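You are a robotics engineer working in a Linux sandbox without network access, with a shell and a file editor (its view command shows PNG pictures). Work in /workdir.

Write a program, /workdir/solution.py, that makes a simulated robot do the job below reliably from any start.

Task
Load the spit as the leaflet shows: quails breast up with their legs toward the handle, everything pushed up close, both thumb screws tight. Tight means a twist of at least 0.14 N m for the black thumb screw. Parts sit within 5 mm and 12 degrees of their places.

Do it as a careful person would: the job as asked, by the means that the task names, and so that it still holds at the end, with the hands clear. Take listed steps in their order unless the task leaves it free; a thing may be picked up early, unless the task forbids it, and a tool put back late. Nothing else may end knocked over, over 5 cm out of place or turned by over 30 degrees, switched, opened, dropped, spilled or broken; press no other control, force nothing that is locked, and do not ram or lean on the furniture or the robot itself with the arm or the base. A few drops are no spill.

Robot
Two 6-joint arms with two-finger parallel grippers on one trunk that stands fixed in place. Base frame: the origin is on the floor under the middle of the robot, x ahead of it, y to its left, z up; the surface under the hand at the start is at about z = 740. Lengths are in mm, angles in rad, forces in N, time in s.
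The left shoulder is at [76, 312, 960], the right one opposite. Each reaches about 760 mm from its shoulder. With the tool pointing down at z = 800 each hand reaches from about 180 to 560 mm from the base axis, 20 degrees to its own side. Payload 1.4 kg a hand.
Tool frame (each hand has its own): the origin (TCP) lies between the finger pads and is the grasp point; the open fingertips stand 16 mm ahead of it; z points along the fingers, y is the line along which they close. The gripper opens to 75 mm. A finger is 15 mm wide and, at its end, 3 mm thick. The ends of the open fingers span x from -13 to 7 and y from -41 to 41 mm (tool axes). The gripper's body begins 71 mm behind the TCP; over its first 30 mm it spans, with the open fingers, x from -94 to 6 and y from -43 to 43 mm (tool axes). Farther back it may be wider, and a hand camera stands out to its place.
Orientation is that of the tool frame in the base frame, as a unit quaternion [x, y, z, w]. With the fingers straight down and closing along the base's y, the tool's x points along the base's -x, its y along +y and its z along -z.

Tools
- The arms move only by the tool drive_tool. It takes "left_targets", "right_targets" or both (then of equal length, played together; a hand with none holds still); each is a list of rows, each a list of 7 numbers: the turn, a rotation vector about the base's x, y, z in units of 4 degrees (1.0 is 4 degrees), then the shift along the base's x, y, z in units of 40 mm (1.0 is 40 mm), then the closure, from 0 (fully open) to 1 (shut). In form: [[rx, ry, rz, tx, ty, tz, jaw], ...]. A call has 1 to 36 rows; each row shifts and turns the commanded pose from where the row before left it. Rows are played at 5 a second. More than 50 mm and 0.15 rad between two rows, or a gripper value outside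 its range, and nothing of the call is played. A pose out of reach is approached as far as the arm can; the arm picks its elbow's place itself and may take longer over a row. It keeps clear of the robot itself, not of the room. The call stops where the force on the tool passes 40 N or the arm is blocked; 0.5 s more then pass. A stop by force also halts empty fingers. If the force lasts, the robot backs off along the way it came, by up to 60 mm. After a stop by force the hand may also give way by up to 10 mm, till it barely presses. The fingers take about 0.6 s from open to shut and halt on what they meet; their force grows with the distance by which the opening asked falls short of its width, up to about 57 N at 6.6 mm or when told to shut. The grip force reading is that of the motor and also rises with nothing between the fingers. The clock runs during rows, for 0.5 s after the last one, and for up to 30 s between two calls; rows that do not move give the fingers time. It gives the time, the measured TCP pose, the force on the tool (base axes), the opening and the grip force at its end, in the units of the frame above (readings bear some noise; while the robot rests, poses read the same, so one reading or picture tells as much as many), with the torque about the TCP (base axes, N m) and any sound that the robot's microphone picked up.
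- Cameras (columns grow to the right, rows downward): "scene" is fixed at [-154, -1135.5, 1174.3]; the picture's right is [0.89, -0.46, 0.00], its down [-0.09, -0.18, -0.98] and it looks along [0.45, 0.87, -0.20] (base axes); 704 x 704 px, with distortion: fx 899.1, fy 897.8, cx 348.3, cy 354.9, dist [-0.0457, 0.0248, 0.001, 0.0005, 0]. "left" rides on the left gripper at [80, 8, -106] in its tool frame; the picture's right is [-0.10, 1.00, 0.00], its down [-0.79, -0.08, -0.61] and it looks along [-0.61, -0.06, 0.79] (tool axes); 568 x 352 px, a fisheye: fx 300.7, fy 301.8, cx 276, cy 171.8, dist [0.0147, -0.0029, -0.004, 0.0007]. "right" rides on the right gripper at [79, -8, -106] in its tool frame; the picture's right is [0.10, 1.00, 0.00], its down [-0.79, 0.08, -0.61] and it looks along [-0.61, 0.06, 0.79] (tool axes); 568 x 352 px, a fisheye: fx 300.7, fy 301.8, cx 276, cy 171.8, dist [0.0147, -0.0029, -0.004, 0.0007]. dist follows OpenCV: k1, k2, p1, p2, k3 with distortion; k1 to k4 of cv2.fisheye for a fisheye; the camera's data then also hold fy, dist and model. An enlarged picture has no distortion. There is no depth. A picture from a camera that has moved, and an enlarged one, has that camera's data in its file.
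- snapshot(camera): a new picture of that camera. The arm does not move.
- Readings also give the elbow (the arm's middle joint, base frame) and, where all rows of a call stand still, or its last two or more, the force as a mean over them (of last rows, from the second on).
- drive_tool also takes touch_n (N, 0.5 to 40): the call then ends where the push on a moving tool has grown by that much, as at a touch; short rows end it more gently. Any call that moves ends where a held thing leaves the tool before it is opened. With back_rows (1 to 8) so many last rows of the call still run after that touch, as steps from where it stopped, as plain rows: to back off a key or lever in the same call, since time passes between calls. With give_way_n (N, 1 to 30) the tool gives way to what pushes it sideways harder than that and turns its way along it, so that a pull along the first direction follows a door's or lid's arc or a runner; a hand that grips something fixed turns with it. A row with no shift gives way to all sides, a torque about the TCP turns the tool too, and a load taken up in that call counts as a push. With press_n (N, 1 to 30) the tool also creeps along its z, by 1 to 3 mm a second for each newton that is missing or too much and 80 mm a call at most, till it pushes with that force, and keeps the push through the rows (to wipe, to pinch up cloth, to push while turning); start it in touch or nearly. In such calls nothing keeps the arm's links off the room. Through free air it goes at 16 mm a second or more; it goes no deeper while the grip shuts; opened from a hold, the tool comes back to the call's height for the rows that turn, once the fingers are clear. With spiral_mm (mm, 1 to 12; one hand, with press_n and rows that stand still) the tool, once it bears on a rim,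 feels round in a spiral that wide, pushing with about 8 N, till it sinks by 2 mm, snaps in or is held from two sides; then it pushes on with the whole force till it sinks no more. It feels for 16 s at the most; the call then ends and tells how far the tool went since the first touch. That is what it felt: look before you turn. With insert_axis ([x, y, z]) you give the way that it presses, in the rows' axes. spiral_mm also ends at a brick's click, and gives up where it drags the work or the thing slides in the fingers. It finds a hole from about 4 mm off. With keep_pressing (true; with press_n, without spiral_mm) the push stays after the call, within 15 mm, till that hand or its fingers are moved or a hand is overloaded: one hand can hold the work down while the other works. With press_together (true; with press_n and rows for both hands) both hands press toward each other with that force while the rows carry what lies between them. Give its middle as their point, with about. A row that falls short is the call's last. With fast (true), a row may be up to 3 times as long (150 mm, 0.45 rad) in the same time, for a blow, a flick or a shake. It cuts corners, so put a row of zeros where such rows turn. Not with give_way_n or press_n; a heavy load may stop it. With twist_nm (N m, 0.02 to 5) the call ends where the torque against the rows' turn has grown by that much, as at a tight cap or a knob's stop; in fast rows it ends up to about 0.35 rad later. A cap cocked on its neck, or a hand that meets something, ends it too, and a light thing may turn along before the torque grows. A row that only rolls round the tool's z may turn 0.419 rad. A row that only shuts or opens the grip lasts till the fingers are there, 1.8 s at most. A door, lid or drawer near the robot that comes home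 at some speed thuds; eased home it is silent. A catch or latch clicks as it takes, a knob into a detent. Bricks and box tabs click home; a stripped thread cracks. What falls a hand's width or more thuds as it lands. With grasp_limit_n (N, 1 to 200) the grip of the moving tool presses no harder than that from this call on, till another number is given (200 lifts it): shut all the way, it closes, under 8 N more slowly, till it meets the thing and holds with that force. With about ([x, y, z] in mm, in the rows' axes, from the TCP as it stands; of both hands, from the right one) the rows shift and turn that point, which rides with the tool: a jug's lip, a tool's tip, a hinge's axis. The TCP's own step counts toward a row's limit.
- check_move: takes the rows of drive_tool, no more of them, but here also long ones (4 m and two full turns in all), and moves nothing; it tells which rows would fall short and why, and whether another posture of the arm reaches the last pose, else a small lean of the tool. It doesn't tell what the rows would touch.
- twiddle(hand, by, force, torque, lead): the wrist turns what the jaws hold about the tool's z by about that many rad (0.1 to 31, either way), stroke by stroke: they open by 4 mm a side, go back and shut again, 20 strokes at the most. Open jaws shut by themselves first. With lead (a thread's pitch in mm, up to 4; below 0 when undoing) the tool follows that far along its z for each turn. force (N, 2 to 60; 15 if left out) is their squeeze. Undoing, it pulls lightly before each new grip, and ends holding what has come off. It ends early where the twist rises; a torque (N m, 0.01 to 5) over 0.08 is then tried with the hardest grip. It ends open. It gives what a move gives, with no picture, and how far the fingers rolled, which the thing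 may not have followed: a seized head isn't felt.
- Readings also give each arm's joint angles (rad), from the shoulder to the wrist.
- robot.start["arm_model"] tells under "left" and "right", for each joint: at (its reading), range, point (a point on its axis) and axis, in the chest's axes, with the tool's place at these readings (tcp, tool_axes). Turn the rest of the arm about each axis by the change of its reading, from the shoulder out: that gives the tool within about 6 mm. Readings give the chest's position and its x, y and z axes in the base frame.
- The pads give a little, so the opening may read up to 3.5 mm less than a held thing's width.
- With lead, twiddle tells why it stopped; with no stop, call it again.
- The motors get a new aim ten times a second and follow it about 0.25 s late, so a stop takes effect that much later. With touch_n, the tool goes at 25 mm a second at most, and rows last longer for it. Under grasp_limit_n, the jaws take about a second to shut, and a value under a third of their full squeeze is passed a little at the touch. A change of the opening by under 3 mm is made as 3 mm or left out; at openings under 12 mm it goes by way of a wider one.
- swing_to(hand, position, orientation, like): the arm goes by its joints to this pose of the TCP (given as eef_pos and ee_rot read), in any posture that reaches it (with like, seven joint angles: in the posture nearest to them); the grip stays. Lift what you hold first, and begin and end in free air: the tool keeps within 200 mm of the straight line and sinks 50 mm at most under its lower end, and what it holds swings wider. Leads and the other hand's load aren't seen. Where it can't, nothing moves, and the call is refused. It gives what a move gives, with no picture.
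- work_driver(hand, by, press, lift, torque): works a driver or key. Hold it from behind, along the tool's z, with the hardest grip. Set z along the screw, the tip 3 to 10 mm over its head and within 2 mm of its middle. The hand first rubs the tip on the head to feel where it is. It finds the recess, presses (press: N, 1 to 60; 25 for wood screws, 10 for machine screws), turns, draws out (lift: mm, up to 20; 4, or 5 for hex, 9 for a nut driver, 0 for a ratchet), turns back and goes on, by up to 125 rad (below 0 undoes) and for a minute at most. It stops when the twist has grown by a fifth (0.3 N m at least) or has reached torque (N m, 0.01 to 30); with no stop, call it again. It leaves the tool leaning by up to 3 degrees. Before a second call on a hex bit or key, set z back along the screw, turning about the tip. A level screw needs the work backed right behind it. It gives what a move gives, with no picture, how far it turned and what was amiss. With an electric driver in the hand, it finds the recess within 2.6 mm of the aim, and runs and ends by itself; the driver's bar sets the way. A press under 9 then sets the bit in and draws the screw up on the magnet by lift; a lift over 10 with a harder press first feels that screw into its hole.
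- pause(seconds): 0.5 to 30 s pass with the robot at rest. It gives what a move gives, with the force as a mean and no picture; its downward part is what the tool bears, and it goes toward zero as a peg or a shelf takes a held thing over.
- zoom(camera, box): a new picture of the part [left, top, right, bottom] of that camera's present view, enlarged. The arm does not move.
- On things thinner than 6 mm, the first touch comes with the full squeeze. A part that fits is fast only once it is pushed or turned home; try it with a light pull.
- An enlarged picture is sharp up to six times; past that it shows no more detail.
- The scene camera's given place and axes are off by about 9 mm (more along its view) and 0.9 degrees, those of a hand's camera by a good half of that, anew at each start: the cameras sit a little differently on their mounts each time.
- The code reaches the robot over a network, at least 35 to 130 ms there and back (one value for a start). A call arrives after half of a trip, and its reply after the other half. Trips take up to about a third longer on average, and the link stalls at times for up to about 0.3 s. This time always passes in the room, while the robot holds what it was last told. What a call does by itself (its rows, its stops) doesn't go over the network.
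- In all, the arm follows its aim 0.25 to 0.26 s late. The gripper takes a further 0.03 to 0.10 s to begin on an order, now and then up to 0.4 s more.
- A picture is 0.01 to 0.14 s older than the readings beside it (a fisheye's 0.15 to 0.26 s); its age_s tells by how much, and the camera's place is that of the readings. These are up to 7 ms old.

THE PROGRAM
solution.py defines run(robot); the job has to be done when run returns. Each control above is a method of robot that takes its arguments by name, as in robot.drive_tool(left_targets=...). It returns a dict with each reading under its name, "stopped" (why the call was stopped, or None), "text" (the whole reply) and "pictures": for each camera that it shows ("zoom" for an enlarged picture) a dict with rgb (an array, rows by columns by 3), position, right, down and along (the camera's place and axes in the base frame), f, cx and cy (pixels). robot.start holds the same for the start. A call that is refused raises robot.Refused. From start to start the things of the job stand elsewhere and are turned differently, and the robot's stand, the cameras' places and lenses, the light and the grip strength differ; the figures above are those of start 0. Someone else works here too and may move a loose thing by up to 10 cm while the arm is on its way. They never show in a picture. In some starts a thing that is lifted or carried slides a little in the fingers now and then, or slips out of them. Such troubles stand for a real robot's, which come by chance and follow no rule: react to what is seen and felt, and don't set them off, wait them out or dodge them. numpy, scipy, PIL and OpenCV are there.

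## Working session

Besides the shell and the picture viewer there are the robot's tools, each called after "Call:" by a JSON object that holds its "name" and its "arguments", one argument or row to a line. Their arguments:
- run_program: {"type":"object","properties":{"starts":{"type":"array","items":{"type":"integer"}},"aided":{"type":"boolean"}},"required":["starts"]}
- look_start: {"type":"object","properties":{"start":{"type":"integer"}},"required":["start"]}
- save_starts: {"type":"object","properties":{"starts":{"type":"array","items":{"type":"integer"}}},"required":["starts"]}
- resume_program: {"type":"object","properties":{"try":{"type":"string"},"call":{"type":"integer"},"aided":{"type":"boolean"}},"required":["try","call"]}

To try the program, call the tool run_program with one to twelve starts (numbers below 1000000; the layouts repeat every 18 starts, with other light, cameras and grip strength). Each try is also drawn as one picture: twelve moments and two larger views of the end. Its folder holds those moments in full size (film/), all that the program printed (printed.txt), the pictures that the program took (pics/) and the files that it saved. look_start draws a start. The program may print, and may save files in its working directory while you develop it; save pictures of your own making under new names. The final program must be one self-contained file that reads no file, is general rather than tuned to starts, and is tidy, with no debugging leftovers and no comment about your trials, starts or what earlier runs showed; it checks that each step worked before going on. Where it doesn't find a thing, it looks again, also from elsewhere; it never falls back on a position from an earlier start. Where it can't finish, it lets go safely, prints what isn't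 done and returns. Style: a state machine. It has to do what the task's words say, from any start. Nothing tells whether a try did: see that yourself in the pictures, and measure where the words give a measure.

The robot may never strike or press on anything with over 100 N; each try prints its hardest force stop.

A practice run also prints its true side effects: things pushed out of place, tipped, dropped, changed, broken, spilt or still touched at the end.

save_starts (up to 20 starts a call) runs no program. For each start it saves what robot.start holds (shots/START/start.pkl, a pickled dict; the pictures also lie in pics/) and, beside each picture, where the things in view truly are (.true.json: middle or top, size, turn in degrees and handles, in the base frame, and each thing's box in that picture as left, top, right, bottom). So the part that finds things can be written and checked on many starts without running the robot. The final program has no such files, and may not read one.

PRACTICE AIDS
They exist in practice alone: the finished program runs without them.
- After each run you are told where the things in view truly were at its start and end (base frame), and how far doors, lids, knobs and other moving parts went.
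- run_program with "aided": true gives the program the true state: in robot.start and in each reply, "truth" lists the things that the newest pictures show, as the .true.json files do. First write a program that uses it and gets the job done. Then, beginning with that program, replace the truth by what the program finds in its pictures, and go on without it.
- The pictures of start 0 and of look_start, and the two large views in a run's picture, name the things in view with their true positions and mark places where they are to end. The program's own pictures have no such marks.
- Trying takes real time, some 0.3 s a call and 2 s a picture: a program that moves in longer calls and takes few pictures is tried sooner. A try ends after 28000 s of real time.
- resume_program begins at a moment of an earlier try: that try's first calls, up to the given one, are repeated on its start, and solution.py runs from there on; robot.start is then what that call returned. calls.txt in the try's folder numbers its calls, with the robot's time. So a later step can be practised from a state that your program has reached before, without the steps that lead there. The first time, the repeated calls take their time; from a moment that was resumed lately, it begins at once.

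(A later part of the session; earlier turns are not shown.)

```bash
cd /workdir && cat src/j_scan.py src/k_rod.py
```

```text
# ---------------------------------------------------------------------------
# Finding things: a map of the table made from many wide views
# ---------------------------------------------------------------------------
class Map:
    """The table from above. tint: brightness, red against green and green against blue, all against the table's."""
    STEP, CORNER, SIZE = 2.0, np.array([180.0, -720.0]), (350, 720)

    def __init__(self, views):
        self.views = views
        self.places = self.CORNER + self.STEP * np.stack(np.indices(self.SIZE), -1)
        points = np.dstack([self.places, np.full(self.SIZE, TABLE + 8)])
        layers = []
        for view in views:
            pixels = view.project(points)
            edges = norm(view.slopes(1.0))
            edges = cv2.GaussianBlur(np.clip(edges - 2.5 * np.median(edges), 0, 0.08), (0, 0), 2.5)
            layer = sample(np.dstack([np.log(view.rgb.astype(np.float32) + 25), edges]), pixels)
            layer[~view.shows(pixels) | (norm(points - view.eye) > 600)] = 99
            layers.append(layer)
        layers = np.sort(layers, axis=0)
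        count = (layers[..., :1] < 99).sum(0, keepdims=True)
        known = count[0, ..., 0] >= 2
        middle = np.take_along_axis(layers, np.maximum(count - 1, 0) // 2, 0)[0]
        colour = middle[..., :3] - np.median(middle[90:210, 110:-110, :3][known[90:210, 110:-110]], axis=0)
        self.tint = colour @ np.array([[1 / 3, 1, 0], [1 / 3, -1, 1], [1 / 3, 0, -1]]) * known[..., None]
        self.edges = np.minimum(middle[..., 3] / 0.04, 1) * known
        plain = known & (self.edges < 0.2) & (self.tint[..., 1:].sum(-1) < 0.27) & (self.tint[..., 0] > -0.55)
        labels = cv2.connectedComponents(cv2.erode(plain.astype(np.uint8), np.ones((7, 7), np.uint8)))[1]
        top = labels == np.bincount(labels[labels > 0]).argmax()
        self.border = cv2.convexHull(self.places[top].astype(np.float32))
        self.open = self.footprint([self.border[:, 0]], 12)
        self.edges *= cv2.erode(self.open, np.ones((25, 25), np.uint8), borderValue=0)

    def footprint(self, outlines, grow=0.0, corner=CORNER, size=SIZE, filled=True):
        mask = np.zeros(size, np.uint8)
        for outline in outlines:
            hull = cv2.convexHull(np.rint((outline[:, 1::-1] - corner[::-1]) / self.STEP).astype(np.int32))
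            cv2.fillConvexPoly(mask, hull, int(filled))
            cv2.polylines(mask, [hull], True, 1, 1 + int(2 * grow / self.STEP))
        return mask.astype(np.float32)

    def likeness(self, tint, spread):
        """Where the map has about a tint, near edges."""
        return np.exp(-0.5 * norm((self.tint - tint) / spread) ** 2) * np.minimum(8 * cv2.blur(self.edges, (21, 21)), 1)

    def strike_out(self, thing):
        """Takes a thing out of the search; of one that parts may lie on, only its edge."""
        if thing.name == "leaflet":
            self.open *= 1 - self.footprint([apply(thing.T, [(-210, 0, 0), (210, 0, 0), (290, 400, 0), (-290, 400, 0)])], 10)
        elif thing.name in ("stand", "holder", "tray"):
            self.edges *= 1 - self.footprint([apply(thing.T, thing.shape.pieces[0])], 9, filled=False)
        elif thing.low[2] < TABLE + 25:
            self.open *= 1 - self.footprint([apply(thing.T, piece) for piece in thing.shape.pieces], 8)

    def spots(self, score, pieces, yaws, contrast=1.0, least=0.1, apart=30):
        """Yields level poses at which the pieces cover much of a score and their surroundings little, best first."""
        half = int((max(norm(piece[:, :2]).max() for piece in pieces) + 14) / self.STEP)
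        window = np.full(2, -half * self.STEP), (2 * half + 1,) * 2
        responses = []
        for yaw in yaws:
            inner, outer = (self.footprint([piece @ turn(yaw * EZ).T for piece in pieces], grow, *window) for grow in (0, 12))
            kernel = inner / inner.sum() - contrast * (outer - inner) / (outer - inner).sum()
            responses.append(cv2.filter2D(score.astype(np.float32), -1, kernel, borderType=cv2.BORDER_CONSTANT))
        best, which = np.max(responses, 0), np.argmax(responses, 0)
        while (best * self.open).max() > least:
            peak = np.unravel_index((best * self.open).argmax(), self.SIZE)
            best[norm(self.places - self.places[peak]) < apart] = 0
            yield pose(turn(yaws[which[peak]] * EZ), np.r_[self.places[peak], TABLE])

    def views_at(self, point, count):
        """The nearest views that show a point."""
        return sorted((view for view in self.views if view.shows(view.project(point[None]), 12)[0]),
                      key=lambda view: norm(view.eye - point))[:count]


TINTS = {"stand": ((-0.69, -0.21, 0.02), (0.25, 0.08, 0.08)), "holder": ((0, -0.43, -0.25), (0.3, 0.15, 0.12)),
         "bearing": ((-0.3, 0.16, 0.56), (0.35, 0.12, 0.2)), "handle": ((-0.34, 0.26, 0.21), (0.25, 0.09, 0.09)),
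         "quail": ((0.1, 0.1, 0.035), (0.2, 0.035, 0.04)), "screw": ((-0.9, 0, 0), (0.35, 0.09, 0.09))}
HALF_CIRCLE = np.arange(60) * np.pi / 60
TO_THE_RIGHT = np.arange(-12, 13) * 0.04 - np.pi / 2


def find_stand(chart):
    for spot in chart.spots(chart.likeness(*TINTS["stand"]), STAND.pieces[:1], TO_THE_RIGHT[9:16]):
        T, found = search(STAND, swung(shifted(spot, ROD_HEIGHT * EZ), EZ, np.arange(-3, 4) * 0.04), grid([30, 14, 16]),
                          chart.views_at(spot[:3, 3], 10), (0.02, 0.02, 0.05, 8, 8, 8), spans=(5, 4, 3, 2))
        if found > 0.35:
            return T
    raise Missing("the stand is not seen")


def find_furniture(chart, rod):
    """The leaflet, the holder and the tray, as far as they are in view."""
    brightness = cv2.blur(chart.tint[..., 0], (5, 15))
    brightening = np.clip((np.roll(brightness, -11, 0) - np.roll(brightness, 11, 0)) / 0.25, 0, 1) * chart.edges
    things = []
    for name, shape, height, score, pieces, yaws in (
            ("leaflet", LEAFLET, 0, brightening * (chart.places[..., 0] > rod.place[0] - 40),
             [block((-210, -1, 0), (210, 1, 0)).reshape(-1, 3)], TO_THE_RIGHT),
            ("holder", HOLDER, 9, chart.likeness(*TINTS["holder"]), HOLDER.pieces, HALF_CIRCLE),
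            ("tray", TRAY, 7, chart.edges, TRAY.pieces[1:], HALF_CIRCLE)):
        for spot in itertools.islice(chart.spots(score * chart.open, pieces, yaws, 0.2, 0.5), 1):
            T, _ = search(shape, swung(shifted(spot, height * EZ), EZ, (0, -0.025, 0.025)), grid([12, 12, 0]),
                          chart.views_at(spot[:3, 3], 14), (0.005, 0.005, 0.04, 8, 8, 1.5), 1, spans=(5, 4, 3, 2))
            things.append(Thing(name, shape, T))
            chart.strike_out(things[-1])
    return things


def fit_at_spot(name, spot, views):
    """Share of edges found and pose of the best fit of a part near a spot; it may have toppled."""
    kind, fits = kind_of(name), []
    for rests in (kind.rests[:1], kind.rests[1:]):
        if rests and not any(found > kind.sure + 0.2 for _, found in fits):
            guesses = [pose(turn(yaw * EZ), spot) @ rest for rest in rests for yaw in np.arange(24) * np.pi / 12]
            fits.append(locate(name, guesses, grid([24 if "fork" in name else 16] * 2 + [10]), views, lying(name)))
    return max(fits, key=lambda result: result[1])[::-1]


def levelling(points):
    """The move of the frame that brings points, which lie on the table, to the table's height."""
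    middle = np.mean(points, 0)
    rows, heights = np.c_[np.ones(len(points)), (points - middle)[:, :2]], points[:, 2] - TABLE
    plane = np.array([np.median(heights), 0, 0])
    for scale in (6, 3, 2, 2):
        weighted = rows.T / (1 + ((heights - rows @ plane) / scale) ** 2) ** 2
        plane = np.linalg.solve(weighted @ rows + np.diag([0, 1, 1]) / 0.012 ** 2, weighted @ heights)
    return shifted(turned(np.eye(4), np.array([-plane[2], plane[1], 0]), middle), -plane[0] * EZ)


PARTS = collections.Counter({"quail": 3, "handle": 1, "bearing": 1, "screw": 2, "end fork": 2, "double fork": 2})


class Finder(Hands):
    """Finding the spit and its parts."""

    def __init__(self, robot):
        super().__init__(robot)
        self.rod, self.length = None, ROD_LENGTH

    def move_frame(self, move, views):
        for view in views:
            view.T = move @ view.T
        for thing in self.world.things[1:]:
            thing.put(move @ thing.T)
        for arm in self.arms:
            arm.base = move @ arm.base

    def look_round(self):
        """Calibrates the arms and finds everything for the first time."""
        self.world, self.rod = World(), None
        shots = survey(self.arms)
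        calibrate(self.arms, shots)
        views = [shot[3] for shot in shots]
        T = find_stand(Map(views))
        self.rod = Thing("rod", ROD, T)
        self.world.things += [Thing("stand", STAND, T), self.rod]
        self.move_frame(levelling(apply(T, [-ROD_HEIGHT * EZ])), views)
        self.take_stock(views)
        feet = [thing.place - (kind_of(thing.name).rests[0][2, 3] + 4 * (thing.name == "quail")) * EZ
                for thing in self.world.named(*PARTS)]
        self.move_frame(levelling(np.array(feet + [self.rod.place - ROD_HEIGHT * EZ])), views)
        self.measure_rod()

    def look_again(self):
        """Finds the parts that are not where they were thought to be."""
        for arm in self.arms:
            self.use(arm, FULL_OPENING)
        for arm in self.arms:
            self.world.travel(arm, SURVEY_JOINTS[0])
        views = [shot[3] for shot in survey(self.arms)]
        self.take_stock(views)

    def take_stock(self, views):
        world = self.world
        for view in views:
            view.cover([thing for thing in world.things[1:] if thing.high[2] > TABLE + 75 and thing.name != "leaflet"], TABLE + 25)
        chart = Map(views)
        world.border = chart.border
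        world.things = [thing for thing in world.things if thing.name not in ("leaflet", "holder", "tray")]
        world.things += find_furniture(chart, self.rod)
        for thing in world.named(*PARTS):
            near = world.screen(chart.views_at(thing.place, 7), thing.place, 50, [thing])
            if thing.low[2] < TABLE + 25 and locate(thing.name, [thing.T], grid([4, 4, 0]), near, lying(thing.name))[1] < 0.42:
                world.things.remove(thing)
        for thing in world.things[1:]:
            chart.strike_out(thing)
        for name in ("quail", "handle", "bearing", "screw", None):
            long = name in ("quail", "handle")
            spots = chart.spots(chart.likeness(*TINTS[name]) if name else chart.edges * chart.open,
                                kind_of(name).shape.pieces if long else upright(lathe([(0, 12)])),
                                HALF_CIRCLE[::5 if long else 60], 0.7 if name else 0.4, 0.12, 40 if long else 22)
            for spot in itertools.islice(spots, PARTS[name] + 2 if name else 12):
                names = [lacking for lacking in self.lacking() if name in (lacking, None)]
                for thing in self.identify(spot[:3, 3], names) if names else ():
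                    world.things.append(thing)
                    chart.strike_out(thing)

    def lacking(self):
        return list(PARTS - collections.Counter(thing.name for thing in self.world.things))

    def identify(self, spot, names):
        """Looks at a spot from close by; returns the part that lies there, if it is one of those named."""
        arm = self.nearest_arm(spot)
        self.use(arm, FULL_OPENING)
        views = self.world.screen(self.world.look(arm, spot + 16 * EZ, 150, 3, distance=230), spot, 70)
        found, T, name = max(((*fit_at_spot(name, spot, views), name) for name in names), key=lambda entry: entry[0])
        thing = Thing(name, kind_of(name).shape, T)
        return [thing] * (found > kind_of(name).sure and self.world.gap([thing], enough=1.0) > -8)

    def measure_rod(self):
        stand, = self.world.named("stand")
        ends = []
        for arm, shape, s, size, reach in ((self.arms[0], COLLAR, 0, 110, [8, 8, 6]),
                                           (self.arms[1], ROD_END, ROD_LENGTH, 130, [26, 14, 8])):
            guess = self.rod.T @ pose(None, s * EX)
            self.use(arm, FULL_OPENING)
            views = self.world.look(arm, apply(guess, (-15 if s else 10, 0, 0)), size, 3, [self.rod])
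            T, found = search(shape, [guess], grid(reach), views, (0.02, 0.01, 0.03, 8, 8, 8))
            if found < 0.35:
                raise Trouble("the rod is not seen clearly")
            ends.append(T[:3, 3])
        along = unit(ends[1] - ends[0])
        self.length = norm(ends[1] - ends[0])
        self.rod.put(pose(axes_from(np.cross(EZ, along), np.cross(along, np.cross(EZ, along))), ends[0]))
        stand.put(self.rod.T)


# ---------------------------------------------------------------------------
# Working along the rod (s: mm from the collar)
# ---------------------------------------------------------------------------
Step = collections.namedtuple("Step", "name seat flip entry")
Step.__doc__ = """entry: how far before its seat a part meets the tines or the quail before it."""
LEAFLET_STEPS = [Step("bearing", 12, UNTURNED, 0), Step("end fork", 35, UNTURNED, 0), Step("quail", 93, UNTURNED, 35),
                 Step("double fork", 147, UNTURNED, 20), Step("quail", 201, UNTURNED, 35),
                 Step("double fork", 255, UNTURNED, 20), Step("quail", 309, UNTURNED, 35),
                 Step("end fork", 367, HALF_TURN, 20), Step("handle", 428, UNTURNED, 0)]
QUAIL_REAR_WALLS = 29.0


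class Loader(Finder):
    """Threading parts onto the rod and pushing them home."""

    def __init__(self, robot):
        super().__init__(robot)
        self.loaded = []

    @property
    def along(self):
        return self.rod.T[:3, 0]

    def slot(self, s, aside=0.0, yaw=0.0):
        return self.rod.T @ pose(turn(yaw * EZ), (s, aside, 0))

    def on_rod(self, T):
        return inverse(self.rod.T) @ T

    def rod_error(self, view, s, covers):
        """How far to the side of its known place a view shows the rod."""
        piece = Shape([[square(max(-s, -110), 4, 4), square(min(self.length - POINT_LENGTH - s, 110), 4, 4)]])
        bare = copy.copy(view)
        bare.screens = [Thing("", Shape([block(thing.shape.low, thing.shape.high)], spacing=50), thing.T)
                        if thing.name == "quail" else thing for thing in covers]
        T, found = search(piece, [self.slot(s)], grid([0, 4, 2], 1.0) @ self.rod.T[:3, :3].T, [bare],
                          (0.01, 0.003, 0.003, 0.01, 1.5, 1.5), spans=(1.5, 1.2, 0.8), view_slack=0.05)
        return (T[:3, 3] - self.slot(s)[:3, 3]) * (found > 0.45)

    def held_error(self, arm):
        """Checks the hold, and returns where the rod truly is for the arm in this posture."""
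        view = self.check_hold(arm)
        s = min(self.on_rod(arm.held_pose)[0, 3], self.length - 30)
        return self.rod_error(view, s, self.loaded + [Thing(arm.held.name, arm.held.shape, arm.held_pose)])

    def stops(self, step):
        """Where a part waits before the point, and where it is safely on the rod."""
        kind = kind_of(step.name)
        lead = -apply(step.flip, kind.shape.corners)[:, 0].min()
        return self.length + lead + 22, max(self.length - 32, step.seat)

    def rod_mounts(self, step):
        kind, mounts = kind_of(step.name), []
        for arm, option in itertools.product(self.arms, kind.mounts):
            if all(arm.reach(backed(self.slot(s) @ option.T, back), 0.1) is not None
                   for s, back in zip(self.stops(step), (0, 25))) and \
                    arm.reach(self.slot(self.stops(step)[1] - 8) @ option.T, 0.1) is not None:
                flips = [step.flip @ alike for alike in kind.alike]
                mounts += [Mount(arm, option._replace(T=inverse(flip) @ option.T), flip) for flip in flips]
        return mounts

    def thread(self, arm, step, flip):
        """Brings the held part over the rod's point."""
        waiting, safe = self.stops(step)
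        mouth = self.length + kind_of(step.name).half
        self.go(arm, self.slot(waiting) @ flip @ arm.grasp)
        for lift in (0, 2.5, -2.5):
            near = self.slot(mouth + 9) @ flip @ arm.grasp
            arm.glide(near)
            arm.settle(near, 1.5, 3, self.along)
            error = self.held_error(arm) + lift * EZ
            start = shifted(self.slot(mouth + 5) @ flip @ arm.grasp, error)
            arm.glide(start, 5)
            arm.settle(start, 1.2, 4, self.along)
            if arm.slide(start, -self.along, 28, 4, 8) > 24:
                start = shifted(self.slot(mouth - 23) @ flip @ arm.grasp, error)
                arm.slide(start, -self.along, mouth - 23 - safe, 6, 16)
                return
        raise Trouble("the %s does not go onto the rod" % step.name)

    def farthest(self, arm, option, s, goal):
        """How far toward the goal an arm can take a grip, given in the rod's frame."""
        while s > goal and all(arm.reach(backed(self.slot(s - 4) @ option, back), 0.09) is not None for back in (0, 25)):
            s -= 4
        return max(s, goal)

    def best_reach(self, thing, options, s, goal):
        """The arm and the grip that get a part farthest toward the goal, and how far that is."""
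        skip, ranked = (thing, self.rod, *self.loaded[-1:]), []
        for arm, option in itertools.product(self.arms, options):
            cost = grip_cost(self.world, arm, self.slot(s), option, skip)
            if np.isfinite(cost):
                end = self.farthest(arm, option.T, s, goal)
                if self.world.gap(hand_at(self.slot(end) @ option.T, max(option.width + 8, 0)), skip, 3.0) > 2:
                    ranked.append((cost + 0.04 * (end - goal) + (end > goal), len(ranked), arm, option, end))
        if not ranked or min(ranked)[4] > max(s - 8, goal):
            raise Trouble("no hand reaches the %s on the rod" % thing.name)
        return min(ranked)[2:]

    def regrip(self, thing, step, flip):
        s = self.on_rod(thing.T)[0, 3]
        arm, option, _ = self.best_reach(thing, kind_of(step.name).mounts, s, step.seat - 6)
        self.take(arm, thing, option._replace(T=inverse(flip) @ option.T))
        return arm

    def centre(self, arm, flip):
        """Sets the held part straight on the rod, where it is."""
        for _ in range(2):
            error = self.held_error(arm)
            goal = shifted(self.slot(self.on_rod(arm.held_pose)[0, 3]) @ flip @ arm.grasp, error)
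            miss = norm(difference(goal, arm.tool) * [45, 45, 45, 1, 1, 1])
            if miss > 1.5:
                arm.glide(goal, 4)
                arm.settle(goal, 1.0, 4, self.along)
            if miss < 5:
                return

    def carry(self, arm, step, flip):
        """Takes the held part along the rod; tells whether this hand can go on to its seat."""
        s = self.on_rod(arm.held_pose)[0, 3]
        end = self.farthest(arm, flip @ arm.grasp, s, step.seat - 4)
        stop = max(end, step.seat + 46)
        if s > stop + 2:
            arm.slide(self.slot(s) @ flip @ arm.grasp, -self.along, s - stop, 6, 30)
            if self.on_rod(arm.held_pose)[0, 3] > stop + 8:
                raise Trouble("the %s sticks on the rod" % step.name)
        return end <= step.seat + (-2 if step.name == "quail" else 6)

    def mate(self, arm, step, flip):
        """Gets tines and quail into each other, feeling for the way to both sides if need be."""
        soft = step.name == "quail"
        partner = self.on_rod(self.loaded[-1].T)
        ahead = partner[:3, 0] * np.sign(partner[0, 0])
        target = partner[1, 3] + ahead[1] * (44 if soft else QUAIL_REAR_WALLS)
        first = step.seat + step.entry + 6
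        way = 22 if soft else first - step.seat - 7
        for offset in (0, 2.2, -2.2, 4.4, -4.4, 0, 6.6, -6.6) if soft else (0, 2, -2, 4, -4):
            aim = self.slot(first, target + offset) if soft else self.slot(first, 0, -np.clip((target + offset) / 42, -0.13, 0.13))
            arm.glide(aim @ flip @ arm.grasp, 6)
            error = self.held_error(arm)
            start = shifted(aim @ flip @ arm.grasp, error)
            arm.settle(start, 0.9, 5, self.along)
            if arm.slide(start, -self.along, way, 3, 8) > way - 4:
                if soft:
                    start = shifted(self.slot(first - way) @ flip @ arm.grasp, error)
                    arm.slide(start, -self.along, first - way - step.seat + 8, 5, 8)
                return self.centre(arm, flip)
        raise Trouble("the tines do not go into the quail")

    def push_home(self, thing, step, flip):
        """Pushes a part along the rod with the tips of the shut fingers until it stops."""
        for _ in range(3):
            s = self.on_rod(thing.T)[0, 3] + 9
            arm, option, end = self.best_reach(thing, fingertips(kind_of(step.name).half), s, step.seat - 9)
            start = self.slot(s) @ option.T
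            self.use(arm, 0)
            self.go(arm, backed(start, 25))
            arm.glide(start, 8)
            arm.settle(start, 1.5, 3, self.along)
            got = arm.slide(start, -self.along, s - end, 6, 18)
            thing.put(self.slot(s - got) @ flip)
            arm.withdraw(7 * self.along)
            arm.withdraw(-25 * arm.tool[:3, 2])
            if got < s - end - 3 or end < step.seat - 4:
                return

    def measure_on_rod(self, thing, reach=8):
        """Looks at a part on the rod and returns its pose in the rod's frame."""
        views, s = self.views_of(thing, 2), self.on_rod(thing.T)[0, 3]
        covers = self.loaded + [thing] * (thing not in self.loaded)
        for view in views:
            view.T = shifted(view.T, -self.rod_error(view, min(s, self.length - 30), covers))
        soft = thing.name == "quail"
        T, found = locate(thing.name, swung(thing.T, EZ, (0, -0.07, 0.07)),
                          grid([reach, 6 * soft, 0], 1.0) @ self.rod.T[:3, :3].T, views,
                          (0.08, 0.02, 0.07, 4, 3 if soft else 0.5, 1.5 if soft else 0.5))
        if found < 0.8 * kind_of(thing.name).sure:
            raise Missing("the %s is not seen on the rod" % thing.name)
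        thing.put(T)
        return self.on_rod(T)
```

```bash
cd /workdir && cat build.sh exp_common.py exp7.py screw_dev.py layouts.py t2.py
```

```text
#!/bin/bash
# lib.py = library + development helpers; solution.py = that + an experiment file
cd /workdir; cat src/[a-z]_*.py exp_common.py > lib.py; cat lib.py $1 > solution.py; python3 -m py_compile solution.py

import pickle,time,os,sys,glob,traceback
np.set_printoptions(precision=1,suppress=True,linewidth=220)
def flat(p,yaw): return pose(turn([0,0,yaw]),p)
def show(T): return '%s x%s z%s'%(T[:3,3],np.round(T[:3,0]*57.3,1),np.round(T[:3,2]*57.3,1))
def dif(A,B):
    d=difference(A,B); return 'turn%s shift%s'%(d[:3]*57.3,d[3:])
def overlay(v,items=()):
    im=v.rgb[...,::-1].copy()
    for shape,T in items:
        for a in edges_in_view(shape,T,v)[1]: cv2.circle(im,tuple(int(x) for x in a*8),8,(0,0,255),-1,cv2.LINE_AA,3)
    return im
def pic(name,v,items=()): cv2.imwrite(name+'.png',overlay(v,items))
def montage(ims,n=3,size=400,name='m.png'):
    m=[cv2.resize(cv2.imread(i) if isinstance(i,str) else i if isinstance(i,np.ndarray) else i.rgb[...,::-1],(size,size)) for i in ims]; m+=[m[0]*0]*(-len(m)%n)
    cv2.imwrite(name,np.vstack([np.hstack(m[i:i+n]) for i in range(0,len(m),n)]))
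LOG=[]; ROBOT=[None]
def log(*a):
    r=ROBOT[0]
    with open('log.txt','a') as f: print('%4d'%(r.calls if r else 0),*a,file=f)
class Proxy:
    def __init__(s,r,calls=0): s.r=r; s.calls=calls; s.start=r.start; s.Refused=r.Refused; s.last=s.read=r.start; s.truth=r.start.get('truth',[]); ROBOT[0]=s
    def __getattr__(s,n):
        f=getattr(s.r,n)
        def g(**k):
            s.calls+=1; s.last=f(**k)
            if 'left_width' in s.last: s.read=s.last
            if s.last.get('truth'): s.truth=s.last['truth']
            odd={a:b for a,b in s.last.items() if (a=='stopped' and b) or 'reach' in a or 'sound' in a or 'hear' in a}
            if odd: log('!!',n,str(odd)[:250])
            return s.last
        return g
def save(path,obj):
    class P(pickle.Pickler):
        def persistent_id(s,o):
            if isinstance(o,Proxy): return 'robot'
            if isinstance(o,type) and globals().get(o.__name__) is o: return o.__name__
            if isinstance(o,Shape):
                for k,v in globals().items():
                    if v is o: return k
            if isinstance(o,View): o._slopes={}; o.maps={}
    with open(path,'wb') as f: P(f,2).dump(obj)
def load_state(path,robot=None):
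    class U(pickle.Unpickler):
        def persistent_load(s,p): return robot if p=='robot' else globals()[p]
    return U(open(path,'rb')).load()
def key_of(r): return '%.1f_%d'%(r['time'],round(sum(r['left_joint angles'])*1e3+sum(r['right_joint angles'])*1e3))
def checkpoint(robot,name,state):
    r=robot.pause(seconds=.5); save('/workdir/state/%s.pkl'%key_of(r),(robot.calls,state)); log('CHECK',name,'call',robot.calls,'t',r['time'])
def restore(robot):
    p=Proxy(robot)
    if robot.start['time']<1: return p,None
    path='/workdir/state/%s.pkl'%key_of(robot.start)
    if not os.path.exists(path):
        path=min(glob.glob('/workdir/state/*.pkl'),key=lambda f:abs(float(os.path.basename(f).split('_')[0])-robot.start['time'])+.1*abs(int(f[:-4].split('_')[1])-int(key_of(robot.start).split('_')[1]))); print('nearest',path,key_of(robot.start))
    p.calls,state=load_state(path,p); return p,state
TRUE_NAME={'bearing':'bearing','end fork':'end fork','double fork':'double','quail':'raw quail','handle':'handle','screw':'black'}
def true_near(name,P):
    c=[t for t in ROBOT[0].truth if TRUE_NAME.get(name,name) in t['name']] if ROBOT[0] else []
    if not c: return ''
    t=min(c,key=lambda t:norm(np.array(t['centre'])-P)); return 'TRUE %s y%d t%d'%([int(x) for x in t['centre']],t['yaw'],t['tilt'])
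def spy():
    G=globals()
    def wrap(owner,name,after):
        f=owner[name] if isinstance(owner,dict) else getattr(owner,name)
        def g(*a,**k):
            t0=time.time(); r=f(*a,**k); after(r,time.time()-t0,*a,**k); return r
        owner.__setitem__(name,g) if isinstance(owner,dict) else setattr(owner,name,g)
    def located(r,dt,name,guesses,shifts,views,spread):
        T,f=r; who=sys._getframe(2).f_code.co_name
        log(' ',who,name,'%.2f'%f,T[:3,3],'y%.1f'%np.degrees(np.arctan2(T[1,0],T[0,0])),dif(inverse(guesses[0])@T,np.eye(4)),true_near(name,T[:3,3]))
        cv2.imwrite('f%04d_%s.jpg'%(ROBOT[0].calls,who),np.hstack([cv2.resize(overlay(v,[(kind_of(name).shape,T)]),(400,400)) for v in views[:3]]))
    wrap(G,'locate',located)
    wrap(Arm,'slide',lambda r,dt,arm,start,d,dist,limit,*a:log('  slide',arm.name,'%.1f/%.1f'%(r,dist),dif(arm.tool,shifted(start,r*d)),arm.width))
    wrap(Loader,'rod_error',lambda r,dt,*a:log('  rod_error',r))
    wrap(Loader,'best_reach',lambda r,dt,j,thing,o,s,goal:log('  best_reach',r[0].name,show(r[1].T),'from %.0f to %.0f goal %.0f'%(s,r[2],goal),'%.1fs'%dt))
    wrap(G,'plan_transfer',lambda r,dt,*a:log('  transfer',r[0].name,show(r[1].T),'to',show(r[2]),'%.1fs'%dt))
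    wrap(Hands,'take',lambda r,dt,j,arm,thing,o:log('  took',arm.name,thing.name,arm.width,show(o.T)))
def aided_setup(job,robot):
    arms,W=job.arms,job.world; seen={}
    def note(r):
        for t in r.get('truth',[]): seen[(t['name'],tuple(np.round(np.array(t['centre'])/20)))]=t
    note(robot.start)
    shots=survey(arms); gap,n=calibrate(arms,shots); note(robot.last); views=[s[3] for s in shots]
    tr=lambda n:[t for t in seen.values() if n in t['name']]
    b=tr('bearing')[0]; P=np.array(b['centre'])
    T,f=max([fit(BEARING,flat(P+[dx,0,-5],deg(b['yaw'])),views[::2],[.03,.03,.1,10,10,10],spans=(8,5,3,2,1.5)) for dx in (-12,0,12)],key=lambda r:r[1])
    off=T[:3,3]-P; log('offset',off,f); W.table=740+off[2]
    def add(name,shape,t,yaw=0,loc=(0,0,0)):
        th=Thing(name,shape,flat(np.array(t['centre'])+off,deg(t['yaw']+yaw))@pose(None,loc)); W.things.append(th); return th
    add('bearing',BEARING,b)
    for t in tr('end fork'): add('end fork',END_FORK,t,0,(-17.5,0,-5))
    for t in tr('double'): add('double fork',DOUBLE_FORK,t)
    for t in tr('raw quail'): add('quail',QUAIL,t,0,(0,0,-5.5))
    for t in tr('handle'): add('handle',HANDLE,t)
    for t in tr('black'):
        th=add('screw',SCREW,t); P=th.place
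        vs=sorted(views,key=lambda v:norm(v.eye-P)+1e4*(not v.shows(v.project(P[None]),20)[0]))[:6]
        T,f=search(SCREW,[pose(turn(y*EZ)@turn(k*EY),np.r_[P[:2],W.table+12.6]-9*np.array([np.cos(y),np.sin(y),0])) for y in np.arange(24)*np.pi/12 for k in (0,deg(20))],grid([10,10,4]),vs,(.01,.1,.1,5,5,5)); th.put(T); log('screw',show(T),f)
    add('tray',TRAY,tr('tray')[0]); h=add('holder',HOLDER,tr('holder')[0])
    if tr('leaflet'): add('leaflet',LEAFLET,tr('leaflet')[0])
    else: W.things.append(Thing('leaflet',LEAFLET,flat([780,0,873],deg(-90))))
    S=flat(h.place+[200,-74,70],deg(-90)); stand,rod=Thing('stand',STAND,S),Thing('rod',ROD,S); W.things+=[stand,rod]
    L,R=arms; job.use(L); sv=W.look(L,rod.place,150,3,[rod,stand]); job.use(R); tv=W.look(R,apply(rod.T,[430,0,0]),110,3,[rod])
    T,f1=search(STAND,[rod.T],grid([14,14,8]),sv,[.02,.02,.03,8,8,8]); E,f2=search(ROD_END,[T@pose(None,[448,0,0])],grid([14,16,12]),tv,[.02,.02,.03,8,8,8])
    x=unit(E[:3,3]-T[:3,3]); job.length=norm(E[:3,3]-T[:3,3]); rod.put(pose(axes_from(np.cross(EZ,x),np.cross(x,np.cross(EZ,x))),T[:3,3])); stand.put(rod.T); job.rod=rod
    log('rod',show(rod.T),job.length,f1,f2); save('/workdir/v/survey_%d.pkl'%os.getpid(),dict(shots=shots,seen=list(seen.values()),sv=sv,tv=tv,rod=rod.T,off=off))
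def later_world(job):
    W=copy.copy(job.world); W.things=W.things+[Thing(s.name,kind_of(s.name).shape,job.slot(s.seat)@s.flip) for s in LEAFLET_STEPS]; return W
def fetch(job,thing,mounts):
    for n in range(3):
        job.observe(thing); c,m=best_mount(job.world,thing,thing.T,mounts); log('mount cost',c)
        if c<3.5: job.lift(m.arm,thing,m.grip); return m.arm,m.flip
        arm,g,T=plan_transfer(job.world,job.world,job.arms,thing,mounts); job.lift(arm,thing,g); job.put_down(arm,T)
def load_one(job,robot,step):
    W=job.world; mounts=job.rod_mounts(step); log('STEP',step.name,step.seat,len(mounts))
    thing=min([t for t in W.named(step.name) if t not in job.loaded],key=lambda t:min(best_mount(W,t,t.T,mounts)[0],5)+.001*t.place[1])
    arm,flip=fetch(job,thing,mounts); job.thread(arm,step,flip)
    if step.name!='handle':
        while not job.carry(arm,step,flip) and step.entry:
            job.centre(arm,flip); job.let_go(arm); arm=job.regrip(thing,step,flip); job.centre(arm,flip)
        if step.entry: job.mate(arm,step,flip)
    job.let_go(arm,6 if step.entry==20 else 22)
    if step.name not in('quail','handle'): job.push_home(thing,step,flip)
    T=job.measure_on_rod(thing); log('SEATED',step.name,step.seat,show(T@inverse(flip))); job.loaded.append(thing); checkpoint(robot,step.name,job)
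def run(robot):
    spy(); robot,job=restore(robot)
    if job is None:
        job=Loader(robot); aided_setup(job,robot); checkpoint(robot,'ready',job)
        W=job.world; later=later_world(job)
        for t in W.named('bearing','end fork','double fork','handle','quail'):
            step=[s for s in LEAFLET_STEPS if s.name==t.name][0]
            if t.name!='bearing' and all(hold_cost(later,a,t.T@g.T,g.width,(t,))>3 for a in job.arms for g in kind_of(t.name).grips):
                log('CLEAR',t.name); job.observe(t); arm,g,T=plan_transfer(W,later,job.arms,t,job.rod_mounts(step)); job.lift(arm,t,g); job.put_down(arm,T)
        checkpoint(robot,'cleared',job)
    for step in LEAFLET_STEPS[len(job.loaded):]: load_one(job,robot,step)
def screw_guesses(P,table):
    return [pose(turn(y*EZ)@turn(t*EY),np.r_[P[:2],table+12.6]-9*np.array([np.cos(y),np.sin(y),0])) for y in np.arange(24)*np.pi/12 for t in (0,deg(20))]
def tilted_grip(theta,depth=5):
    a=np.cos(theta)*-EZ+np.sin(theta)*EX; c=np.cos(theta)*EX+np.sin(theta)*EZ
    return grip(np.cross(a,c),a,depth,24.5)
def standing(P,az): return pose(np.c_[-EZ,np.cross([-np.cos(az),-np.sin(az),0],-EZ),[-np.cos(az),-np.sin(az),0]],P)
def tr(robot,*names,z=0):
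    for t in robot.snapshot(camera='scene').get('truth',[]):
        if any(n in t['name'] for n in names) and t['centre'][2]>z: print('   TRUE',{k:v for k,v in t.items() if k not in('box','size')})
def tools(robot,S,arm,fk):
    top=apply(fk.T,[0,0,21]); ims=[]
    at=lambda h,az: standing(top+(34+h)*EZ,az)@arm.held[1]
    def rep(tag):
        T=arm.tool@inverse(arm.held[1]); print(tag,'tip',apply(T,[34,0,0])-top,'axis',T[:2,0]*57.3,'az %.0f'%np.degrees(np.arctan2(-T[1,2],-T[0,2])),robot.read[arm.name+'_ft_force'],robot.read[arm.name+'_torque'],arm.width,end=' ')
        for t in robot.snapshot(camera='scene').get('truth',[]):
            if t['centre'][2]>790 and ('black' in t['name'] or 'end fork' in t['name']): print(t['name'][:2],[int(x) for x in t['centre']],int(t['yaw']),t['tilt'],end=' ')
        print()
    def shot(): ims.append(arm.zoom(top+10*EZ,70))
    return top,ims,at,rep,shot
def knob_hold(P,tilt,az,depth=5):
    a=np.array([np.sin(tilt)*np.cos(az),np.sin(tilt)*np.sin(az),-np.cos(tilt)])
    return grip(np.array([-np.sin(az),np.cos(az),0]),a,depth,24.5,0,P).T
def arc(arm,P,tilt,a0,a1,step=.12):
    return [arm.reach(knob_hold(P,tilt,a0+(a1-a0)*s),.02) for s in eased(abs(a1-a0)/step)]
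def trs(robot):
    return ' '.join('%s%s %d %d'%(t['name'][:2],[int(x) for x in t['centre']],t['yaw'],t['tilt']) for t in robot.snapshot(camera='scene').get('truth',[]) if t['centre'][2]>790 and ('black' in t['name'] or 'end fork' in t['name']))
from dev import *
import json,glob
class A:
    def __init__(s,name,side): s.name=name; s.side=side; s.base=np.eye(4); s.offsets=np.zeros(6); s.held=None; s.width=75
    reach=Arm.reach; tool_at=Arm.tool_at
def truth_of(s):
    seen={}
    return pickle.load(open(f'/workdir/surveys/seen.pkl','rb'))[s]
def job0(s): return pickle.load(open('/workdir/surveys/furniture.pkl','rb'))[s]['collar']
def layout(s,off=(0,0,0)):
    job=Loader.__new__(Loader); job.arms=[A('left',1),A('right',-1)]; W=job.world=World(); job.loaded=[]; job.length=451.
    T=truth_of(s); tr=lambda n:[t for t in T if n in t['name']]
    def add(name,shape,t,yaw=0,loc=(0,0,0)):
        th=Thing(name,shape,flat(np.array(t['centre'])+off,deg(t['yaw']+yaw))@pose(None,loc)); W.things.append(th); return th
    add('bearing',BEARING,tr('bearing')[0])
    for t in tr('end fork'): add('end fork',END_FORK,t,0,(-17.5,0,-5))
    for t in tr('double'): add('double fork',DOUBLE_FORK,t)
    for t in tr('raw quail'): add('quail',QUAIL,t,0,(0,0,-5.5))
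    for t in tr('handle'): add('handle',HANDLE,t)
    for t in tr('black'):
        J=load_state(f'/workdir/surveys/job{s}.pkl'); P=np.array(t['centre'])-job0(s)+J.rod.place; m=min(J.world.named('screw'),key=lambda k:norm(k.place-P))
        R=m.T[:3,:3] if norm(m.place-P)<50 else turn(np.pi/2*EY); W.things.append(Thing('screw',SCREW,pose(R,t['centre'])@pose(None,(-13.5,0,0))))
    qs=tr('raw quail'); add('tray',TRAY,tr('tray')[0] if tr('tray') else dict(centre=np.mean([q['centre'] for q in qs],0)-[0,0,24],yaw=np.mean([q['yaw'] for q in qs])-1)); h=add('holder',HOLDER,tr('holder')[0])
    F=pickle.load(open('/workdir/surveys/furniture.pkl','rb'))[s]; c=F['collar']+[0,0,1]; W.things.append(Thing('leaflet',LEAFLET,F['leaflet'])); W.border=F['border']
    S=flat(np.array(c)+off,deg(-90)); job.rod=Thing('rod',ROD,S); W.things+=[Thing('stand',STAND,S),job.rod]
    return job
from layouts import *
def tines(name): return [Hold((x,y,0),EX,True,3,0.6) for x in {'end fork':(26,36),'double fork':(-32,-22,22,32)}.get(name,()) for y in(-10.5,10.5)]
def fg(thing,hold,R):
    middle=apply(thing.T,hold.middle); x,y,z=((apply(thing.T,thing.shape.points)-middle)@R).T
    for depth in (9,6.5,4,2,0,-2,-4,-6):
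        back=np.interp(depth-z,(0,27,49,60),(-7,-34,-67,-96)); thick=np.interp(depth-z,(0,27,49,60),(3,8,15,21))
        under=(z<depth+1.5)&(x<6.5)&(x>back-2); own=np.abs(y)<hold.width/2+8
        swept=y[under&own]; borne=y[own&(z<depth-2.5)&(x<3.5)&(x>back+1)]
        if not len(borne) or min(borne.max(),-borne.min())<(0.35 if hold.width<5 else 0.47 if hold.round else .4)*hold.width: return
        width,c,spare=np.ptp(swept),(swept.max()+swept.min())/2,11.
        if (np.abs(y-c)<width/2+spare/2+thick+2)[under&~own].any() or width+spare>75: continue
        tool=pose(R,middle+R@(-2,c,depth-16))
        if min(p.low[2] for p in hand_at(tool,width+spare))>TABLE+2.5: yield tool,width,depth
def explore(job,t):
    W=job.world; out=[]
    for az,tilt,spin in itertools.product(np.arange(-6,7)*.26,np.arange(0,8)*.17,np.arange(24)*np.pi/12):
        if tilt==0 and az: continue
        R=turn(tilt*np.array([np.sin(az),-np.cos(az),0]))@turn(spin*EZ)@np.diag([-1.,1,-1])
        able=[a for a in job.arms if a.reach(pose(R,t.place-25*R[:,2]),.0) is not None]
        if not able: continue
        for hold in kind_of(t.name).holds+tines(t.name):
            al=abs(R[:,1]@t.T[:3,:3]@hold.axis); askew=np.arcsin(min(al,1)) if hold.round else np.arccos(min(al,1))
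            if askew>(.5 if hold.round else .8): continue
            for tool,w,depth in fg(t,hold,R):
                if not any(a.reach(tool,.05) is not None for a in able): break
                g=W.gap(hand_at(tool,w+11)+hand_at(tool,w)[:2],(t,),10.)
                if g>2.5:
                    r=apply(inverse(tool),job.slot(job.on_rod(tool)[0,3])[:3,3]); ast=W.gap([Thing('',FINGERS[1],tool)],(t,),1.)<1 
                    kind='astride' if ast else 'over' if (np.cross(job.along,R[:,2])@(tool[:3,3]-job.rod.place))*np.cross(job.along,R[:,2])[0]>0 else 'under'
                    out.append((kind+('-tine' if hold.width<5 else ''),g,askew,tilt)); break
    return out
for s in map(int,sys.argv[1:]):
    job=layout(s); W=job.world
    for t in W.named(*PARTS):
        T=list(itertools.islice(ways_to_take(W,job.arms,t),12)); c=min([k.cost for k in T],default=99)
        if c>3:
            o=explore(job,t); ks=sorted({k[0] for k in o})
            print(s,'%s %s dx%d s%d y%d: %d c%.1f |'%(t.name,t.place[:2].astype(int),*job.on_rod(t.T)[[1,0],3],yawof(job.on_rod(t.T)),len(T),c),*['%s %d g%.0f'%(k,sum(e[0]==k for e in o),max(e[1] for e in o if e[0]==k)) for k in ks],flush=True)
```

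```bash
cd /workdir && cat src/c_calib.py dev.py mont.py; ls; ls runs | tail -5; ls state | wc -l
```

```text
# ---------------------------------------------------------------------------
# Self-calibration: bundle adjustment of the hand cameras' pictures
# ---------------------------------------------------------------------------
CALIBRATION_SPREAD = np.r_[deg([1.5, 1.0, 1.0, 3.0, 3.0, 3.0]), deg([0.5, 0.5, 0.5]), 4.0, 4.0, 9.0,
                           deg([0.4, 0.4, 0.4]), 2.5, 2.5, 2.5, 0.3]
POSE_SLACK = np.r_[deg([0.1, 0.1, 0.1]), 0.5, 0.5, 0.5]


def hand_in_picture(views):
    """Mask of the dark hand, which stays put while the rest of the picture changes."""
    brightest = np.percentile([view.rgb.max(2) for view in views], 80, axis=0)
    level = 0.62 * np.median(brightest[:100])
    return cv2.dilate((brightest < level).astype(np.uint8), np.ones((21, 21), np.uint8)) > 0


def feature_tracks(views):
    """Features matched over the views: for each sighting its view, its track and its ray."""
    sift = cv2.SIFT_create(1200, contrastThreshold=0.012)
    rays, marks = [], []
    for view in views:
        keys, descriptors = sift.detectAndCompute(cv2.cvtColor(view.rgb, cv2.COLOR_RGB2GRAY),
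                                                  (~view.blind).astype(np.uint8))
        rays.append(view.local_rays(np.array([key.pt for key in keys]) - 0.25))
        marks.append(np.sqrt(descriptors / descriptors.sum(1, keepdims=True)))
    parent = {}

    def root(key):
        while parent.setdefault(key, key) != key:
            key = parent[key]
        return key

    for i, j in itertools.combinations(range(len(views)), 2):
        likeness = marks[i] @ marks[j].T
        a, b = np.arange(len(likeness)), likeness.argmax(1)
        best, mutual = likeness[a, b], likeness.argmax(0)[b] == a
        likeness[a, b] = 0
        normals = unit(np.cross(rays[i] @ views[i].T[:3, :3].T, views[i].eye - views[j].eye))
        off_plane = np.abs((normals * (rays[j][b] @ views[j].T[:3, :3].T)).sum(1))
        keep = mutual & (1 - best < 0.64 * (1 - likeness.max(1))) & (off_plane < 0.22)
        a, b = a[keep], b[keep]
        if len(a) < 12:
            continue
        _, good = cv2.findEssentialMat(rays[i][a, :2] / rays[i][a, 2:], rays[j][b, :2] / rays[j][b, 2:],
                                       np.eye(3), cv2.RANSAC, 0.999, 0.004)
        if good is not None and good.sum() >= 12:
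            for x, y in zip(a[good.ravel() > 0], b[good.ravel() > 0]):
                parent[root((i, x))] = root((j, y))
    groups = {}
    for key in list(parent):
        groups.setdefault(root(key), []).append(key)
    tracks = [g for g in groups.values() if len(g) >= 3 and len({i for i, _ in g}) == len(g)]
    sightings = [(i, n, rays[i][k]) for n, track in enumerate(tracks) for i, k in track]
    if len(tracks) < 100:
        raise Trouble("too few features to calibrate the arms")
    return tuple(np.array(column) for column in zip(*sightings))


def summed(index, values, count):
    total = np.zeros((count,) + values.shape[1:])
    np.add.at(total, index, values)
    return total


def calibrate(arms, shots):
    """Fits the arms' calibration to shots (arm, motors, play, view) and corrects the views' poses."""
    views = [shot[3] for shot in shots]
    cam, track, rays = feature_tracks(views)
    cams, tracks, size = len(views), track.max() + 1, len(CALIBRATION_SPREAD)

    def predicted(shot, nudge=0.0):
        arm, motors, play, _ = shot
        arm = copy.copy(arm)
        arm.set_calibration(arm.calibration + nudge)
        return arm.tool_at(arm.joints_for(motors, play)) @ arm.mount

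    def sight_lines():
        T = np.array([view.T for view in views])[cam]
        return T[:, :3, 3], np.einsum("nij,nj->ni", T[:, :3, :3], rays)

    eyes, lines = sight_lines()
    across = np.eye(3) - lines[:, :, None] * lines[:, None, :]
    points = np.linalg.solve(summed(track, across, tracks) + 1e-9 * np.eye(3),
                             summed(track, across @ eyes[..., None], tracks))[..., 0]
    for scale in np.repeat([0.06, 0.02, 0.008, 0.003, 0.0015], 4):
        eyes, lines = sight_lines()
        distance = norm(points[track] - eyes)
        toward = (points[track] - eyes) / distance[:, None]
        error = (toward - lines)[..., None]
        weight = (1 / (0.7 * scale * (1 + (norm(error[..., 0]) / scale) ** 2)) ** 2)[:, None, None]
        by_point = (np.eye(3) - toward[:, :, None] * toward[:, None, :]) / distance[:, None, None]
        by_cam = np.concatenate([skew(lines), -by_point], 2)
        point_t, cam_t = weight * by_point.transpose(0, 2, 1), weight * by_cam.transpose(0, 2, 1)
        point_inverse = np.linalg.inv(summed(track, point_t @ by_point, tracks) + 1e-4 * np.eye(3))
        point_slope = summed(track, point_t @ error, tracks)
        mixed = np.zeros((tracks, cams, 6, 3))
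        mixed[track, cam] = cam_t @ by_point
        mixed = mixed.reshape(tracks, cams * 6, 3)
        reduced = mixed @ point_inverse
        cam_matrix = block_diag(*summed(cam, cam_t @ by_cam, cams)) - np.tensordot(reduced, mixed, ([0, 2], [0, 2]))
        cam_slope = summed(cam, cam_t @ error, cams).ravel() - (reduced @ point_slope).sum(0).ravel()

        tie = np.zeros((cams * 6, cams * 6 + size * len(arms)))
        tie[:, :cams * 6] = np.eye(cams * 6)
        gap = np.zeros(cams * 6)
        for i, shot in enumerate(shots):
            T = predicted(shot)
            gap[6 * i:6 * i + 6] = difference(views[i].T, T)
            for k, nudge in enumerate(np.diag(CALIBRATION_SPREAD * 1e-3)):
                change = difference(predicted(shot, nudge), T) / nudge[k]
                tie[6 * i:6 * i + 6, cams * 6 + size * arms.index(shot[0]) + k] = -change
        slack = np.tile(POSE_SLACK, cams)
        tie_weight = 1 / slack ** 2 / (1 + (gap / slack / 3) ** 2)
        prior = np.tile(CALIBRATION_SPREAD ** -2, len(arms))
        step = -np.linalg.solve(
            block_diag(cam_matrix, np.diag(prior)) + tie.T @ (tie_weight[:, None] * tie),
            np.r_[cam_slope, prior * np.concatenate([arm.calibration for arm in arms])] + tie.T @ (tie_weight * gap))
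        points -= (point_inverse @ (point_slope + (step[:cams * 6] @ mixed)[..., None]))[..., 0]
        for view, change in zip(views, step[:cams * 6].reshape(-1, 6)):
            view.T = pose(turn(change[:3]) @ view.T[:3, :3], view.eye + change[3:])
        for arm, change in zip(arms, step[cams * 6:].reshape(-1, size)):
            arm.set_calibration(arm.calibration + change)
    return gap.reshape(-1, 6), np.bincount(cam[norm(error[..., 0]) < 0.004], minlength=cams)


SURVEY_JOINTS = np.array([
    (-0.8, 0.0, 2.1, 0.8, 1.1, 1.7), (-0.35, 0.3, 1.85, 0.3, 1.3, 0.6), (-0.35, 0.55, 1.4, 1.0, 1.05, 0.8),
    (-0.2, 0.6, 1.4, 1.0, 1.0, 1.7), (-0.1, -0.1, 2.15, 0.35, 1.2, 0.5), (-0.2, -0.05, 1.9, 0.8, 1.15, -0.2),
    (0.1, 0.8, 0.9, 1.2, 1.1, -0.5), (-0.4, 0.8, 0.9, 1.4, 1.7, -1.7), (0.0, 0.2, 1.7, 0.7, 1.7, -0.7),
    (0.0, 0.6, 1.4, 1.0, 2.1, -1.7), (0.4, 0.5, 1.5, 0.8, 2.0, -1.4), (0.6, -0.1, 2.1, 1.0, 1.7, -1.4),
    (0.65, 0.1, 2.0, 0.75, 2.3, -0.2), (0.4, 0.7, 1.1, 1.4, 1.9, -0.3), (0.35, 0.5, 1.1, 1.3, 1.9, 0.9),
    (0.35, -0.3, 2.35, 0.45, 2.1, 0.8), (-0.1, 0.1, 1.7, 1.35, 1.6, 0.1)])


def survey(arms):
    """Both hands look over the table from many postures; returns the shots."""
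    def shoot(arm):
        view = arm.snapshot()
        return arm, arm.motors, arm.play, view

    shots = [shoot(arm) for arm in arms]
    for q in SURVEY_JOINTS:
        paths = {arm: arm.joint_path(q, 1.25) for arm in arms}
        drive({arm: arm.rows_to(arm.aims_along(path + path[-1:]), itertools.repeat(FULL_OPENING))
               for arm, path in paths.items()})
        shots += [shoot(arm) for arm in arms]
    for arm in arms:
        views = [shot[3] for shot in shots if shot[0] is arm]
        blind = hand_in_picture(views)
        for view in views:
            view.blind = blind
    return shots

import os; os.environ.setdefault('OMP_NUM_THREADS','1')
from lib import *
import pickle,mont,sys,time
np.set_printoptions(precision=1,suppress=True,linewidth=220)
def V(d):
    v=View.__new__(View); v.__dict__.update(d); v._slopes={}; v.maps={}; return v
def tri(eyes,rays):
    A=np.eye(3)-rays[:,:,None]*rays[:,None,:]
    p=np.linalg.solve(A.sum(0),(A@eyes[...,None]).sum(0))[:,0]
    return p,norm((A@(p-eyes)[...,None])[...,0])
def load(run): return pickle.load(open(f'/workdir/runs/{run}/out.pkl','rb'))
def ip(u): return tuple(int(round(x)) for x in u)
class Fake: pass
def arms_of(D):
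    rb=Fake(); rb.start=D['start']; arms=[Arm(rb,'left',1),Arm(rb,'right',-1)]
    for a in arms: a.calibration=D['cal'][a.name]
    return arms
def draw(v,items,scale=1):
    im=cv2.resize(v.rgb[...,::-1],None,fx=scale,fy=scale,interpolation=cv2.INTER_CUBIC)
    for shape,T in items:
        p,u,n=edges_in_view(shape,T,v)
        for a in u: cv2.circle(im,ip((a+.5)*scale*8-4),8,(0,0,255),-1,cv2.LINE_AA,3)
    return im
def flat(p,yaw): return pose(turn([0,0,yaw]),p)
def yawof(T): return np.degrees(np.arctan2(T[1,0],T[0,0]))
def fit_each(shape,T,vs,spread):
    """fit per view shifts by moving each camera sideways"""
    out=[]
    for v in vs:
        Ti,f=fit(shape,T,[v],[1e-3]*3+[6,6,6],spans=(6,6,4,2.5,1.5,1,.8),view_slack=.01)
        d=Ti[:3,3]-T[:3,3]; ray=unit(T[:3,3]-v.eye); out.append(((d-ray*(d@ray)),d@ray,f))
    return out
def edge_score(shape,T,vs):
    tot=0;n=0
    for v in vs:
        Ti,_=fit(shape,T,[v],[.01]*3+[2,2,2],spans=(1.5,.8,.6),view_slack=.01)
        p,u,nn=edges_in_view(shape,Ti,v); s=v.scale(T[:3,3]); o,c=edge_offsets(v,u,nn,1.0*s)
        tot+=(c*np.exp(-(o/s/.35)**2)).sum(); n+=len(o)
    return tot/n
def tune(make,p,sets,step=.5,rounds=2):
    p=dict(p); sc=lambda p:np.mean([edge_score(make(**p),T,vs) for T,vs in sets]); best=sc(p)
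    for r in range(rounds):
        for k in p:
            for s in (step,-step):
                while True:
                    q=dict(p); q[k]+=s; v=sc(q)
                    if v<=best: break
                    p,best=q,v
        print(round(best,3),p,flush=True); step/=2
    return p
import sys,cv2,numpy as np
def mont(files,cols,out,scale=1.0,label=True):
    ims=[cv2.imread(f) if isinstance(f,str) else f for f in files]
    ims=[cv2.resize(i,None,fx=scale,fy=scale,interpolation=cv2.INTER_AREA if scale<1 else cv2.INTER_CUBIC) for i in ims]
    h=max(i.shape[0] for i in ims);w=max(i.shape[1] for i in ims)
    rows=(len(ims)+cols-1)//cols
    M=np.zeros((rows*h,cols*w,3),np.uint8)
    for k,i in enumerate(ims):
        r,c=divmod(k,cols)
        M[r*h:r*h+i.shape[0],c*w:c*w+i.shape[1]]=i
        if label and isinstance(files[k],str):
            t='/'.join(files[k].split('/')[-3::2])
            cv2.putText(M,t,(c*w+4,r*h+14),0,0.45,(0,0,0),3);cv2.putText(M,t,(c*w+4,r*h+14),0,0.45,(0,255,255),1)
    cv2.imwrite(out,M)
if __name__=='__main__':
    mont(sys.argv[4:],int(sys.argv[2]),sys.argv[1],float(sys.argv[3]))
__pycache__
build.sh
dev.py
e.py
exp5.py
exp6.py
exp7.py
exp8.py
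exp_common.py
layouts.py
lib.py
mont.py
old
pics
q1.py
q2.py
q3.py
q4.py
q5.py
q6.py
q7.py
runs
screw_dev.py
shots
show_truth.py
skills_dev.py
solution.py
src
start0
state
surveys
t1.py
t2.py
t3.py
v
039_start14
039_start15
039_start16
039_start17
039_start9
20
```

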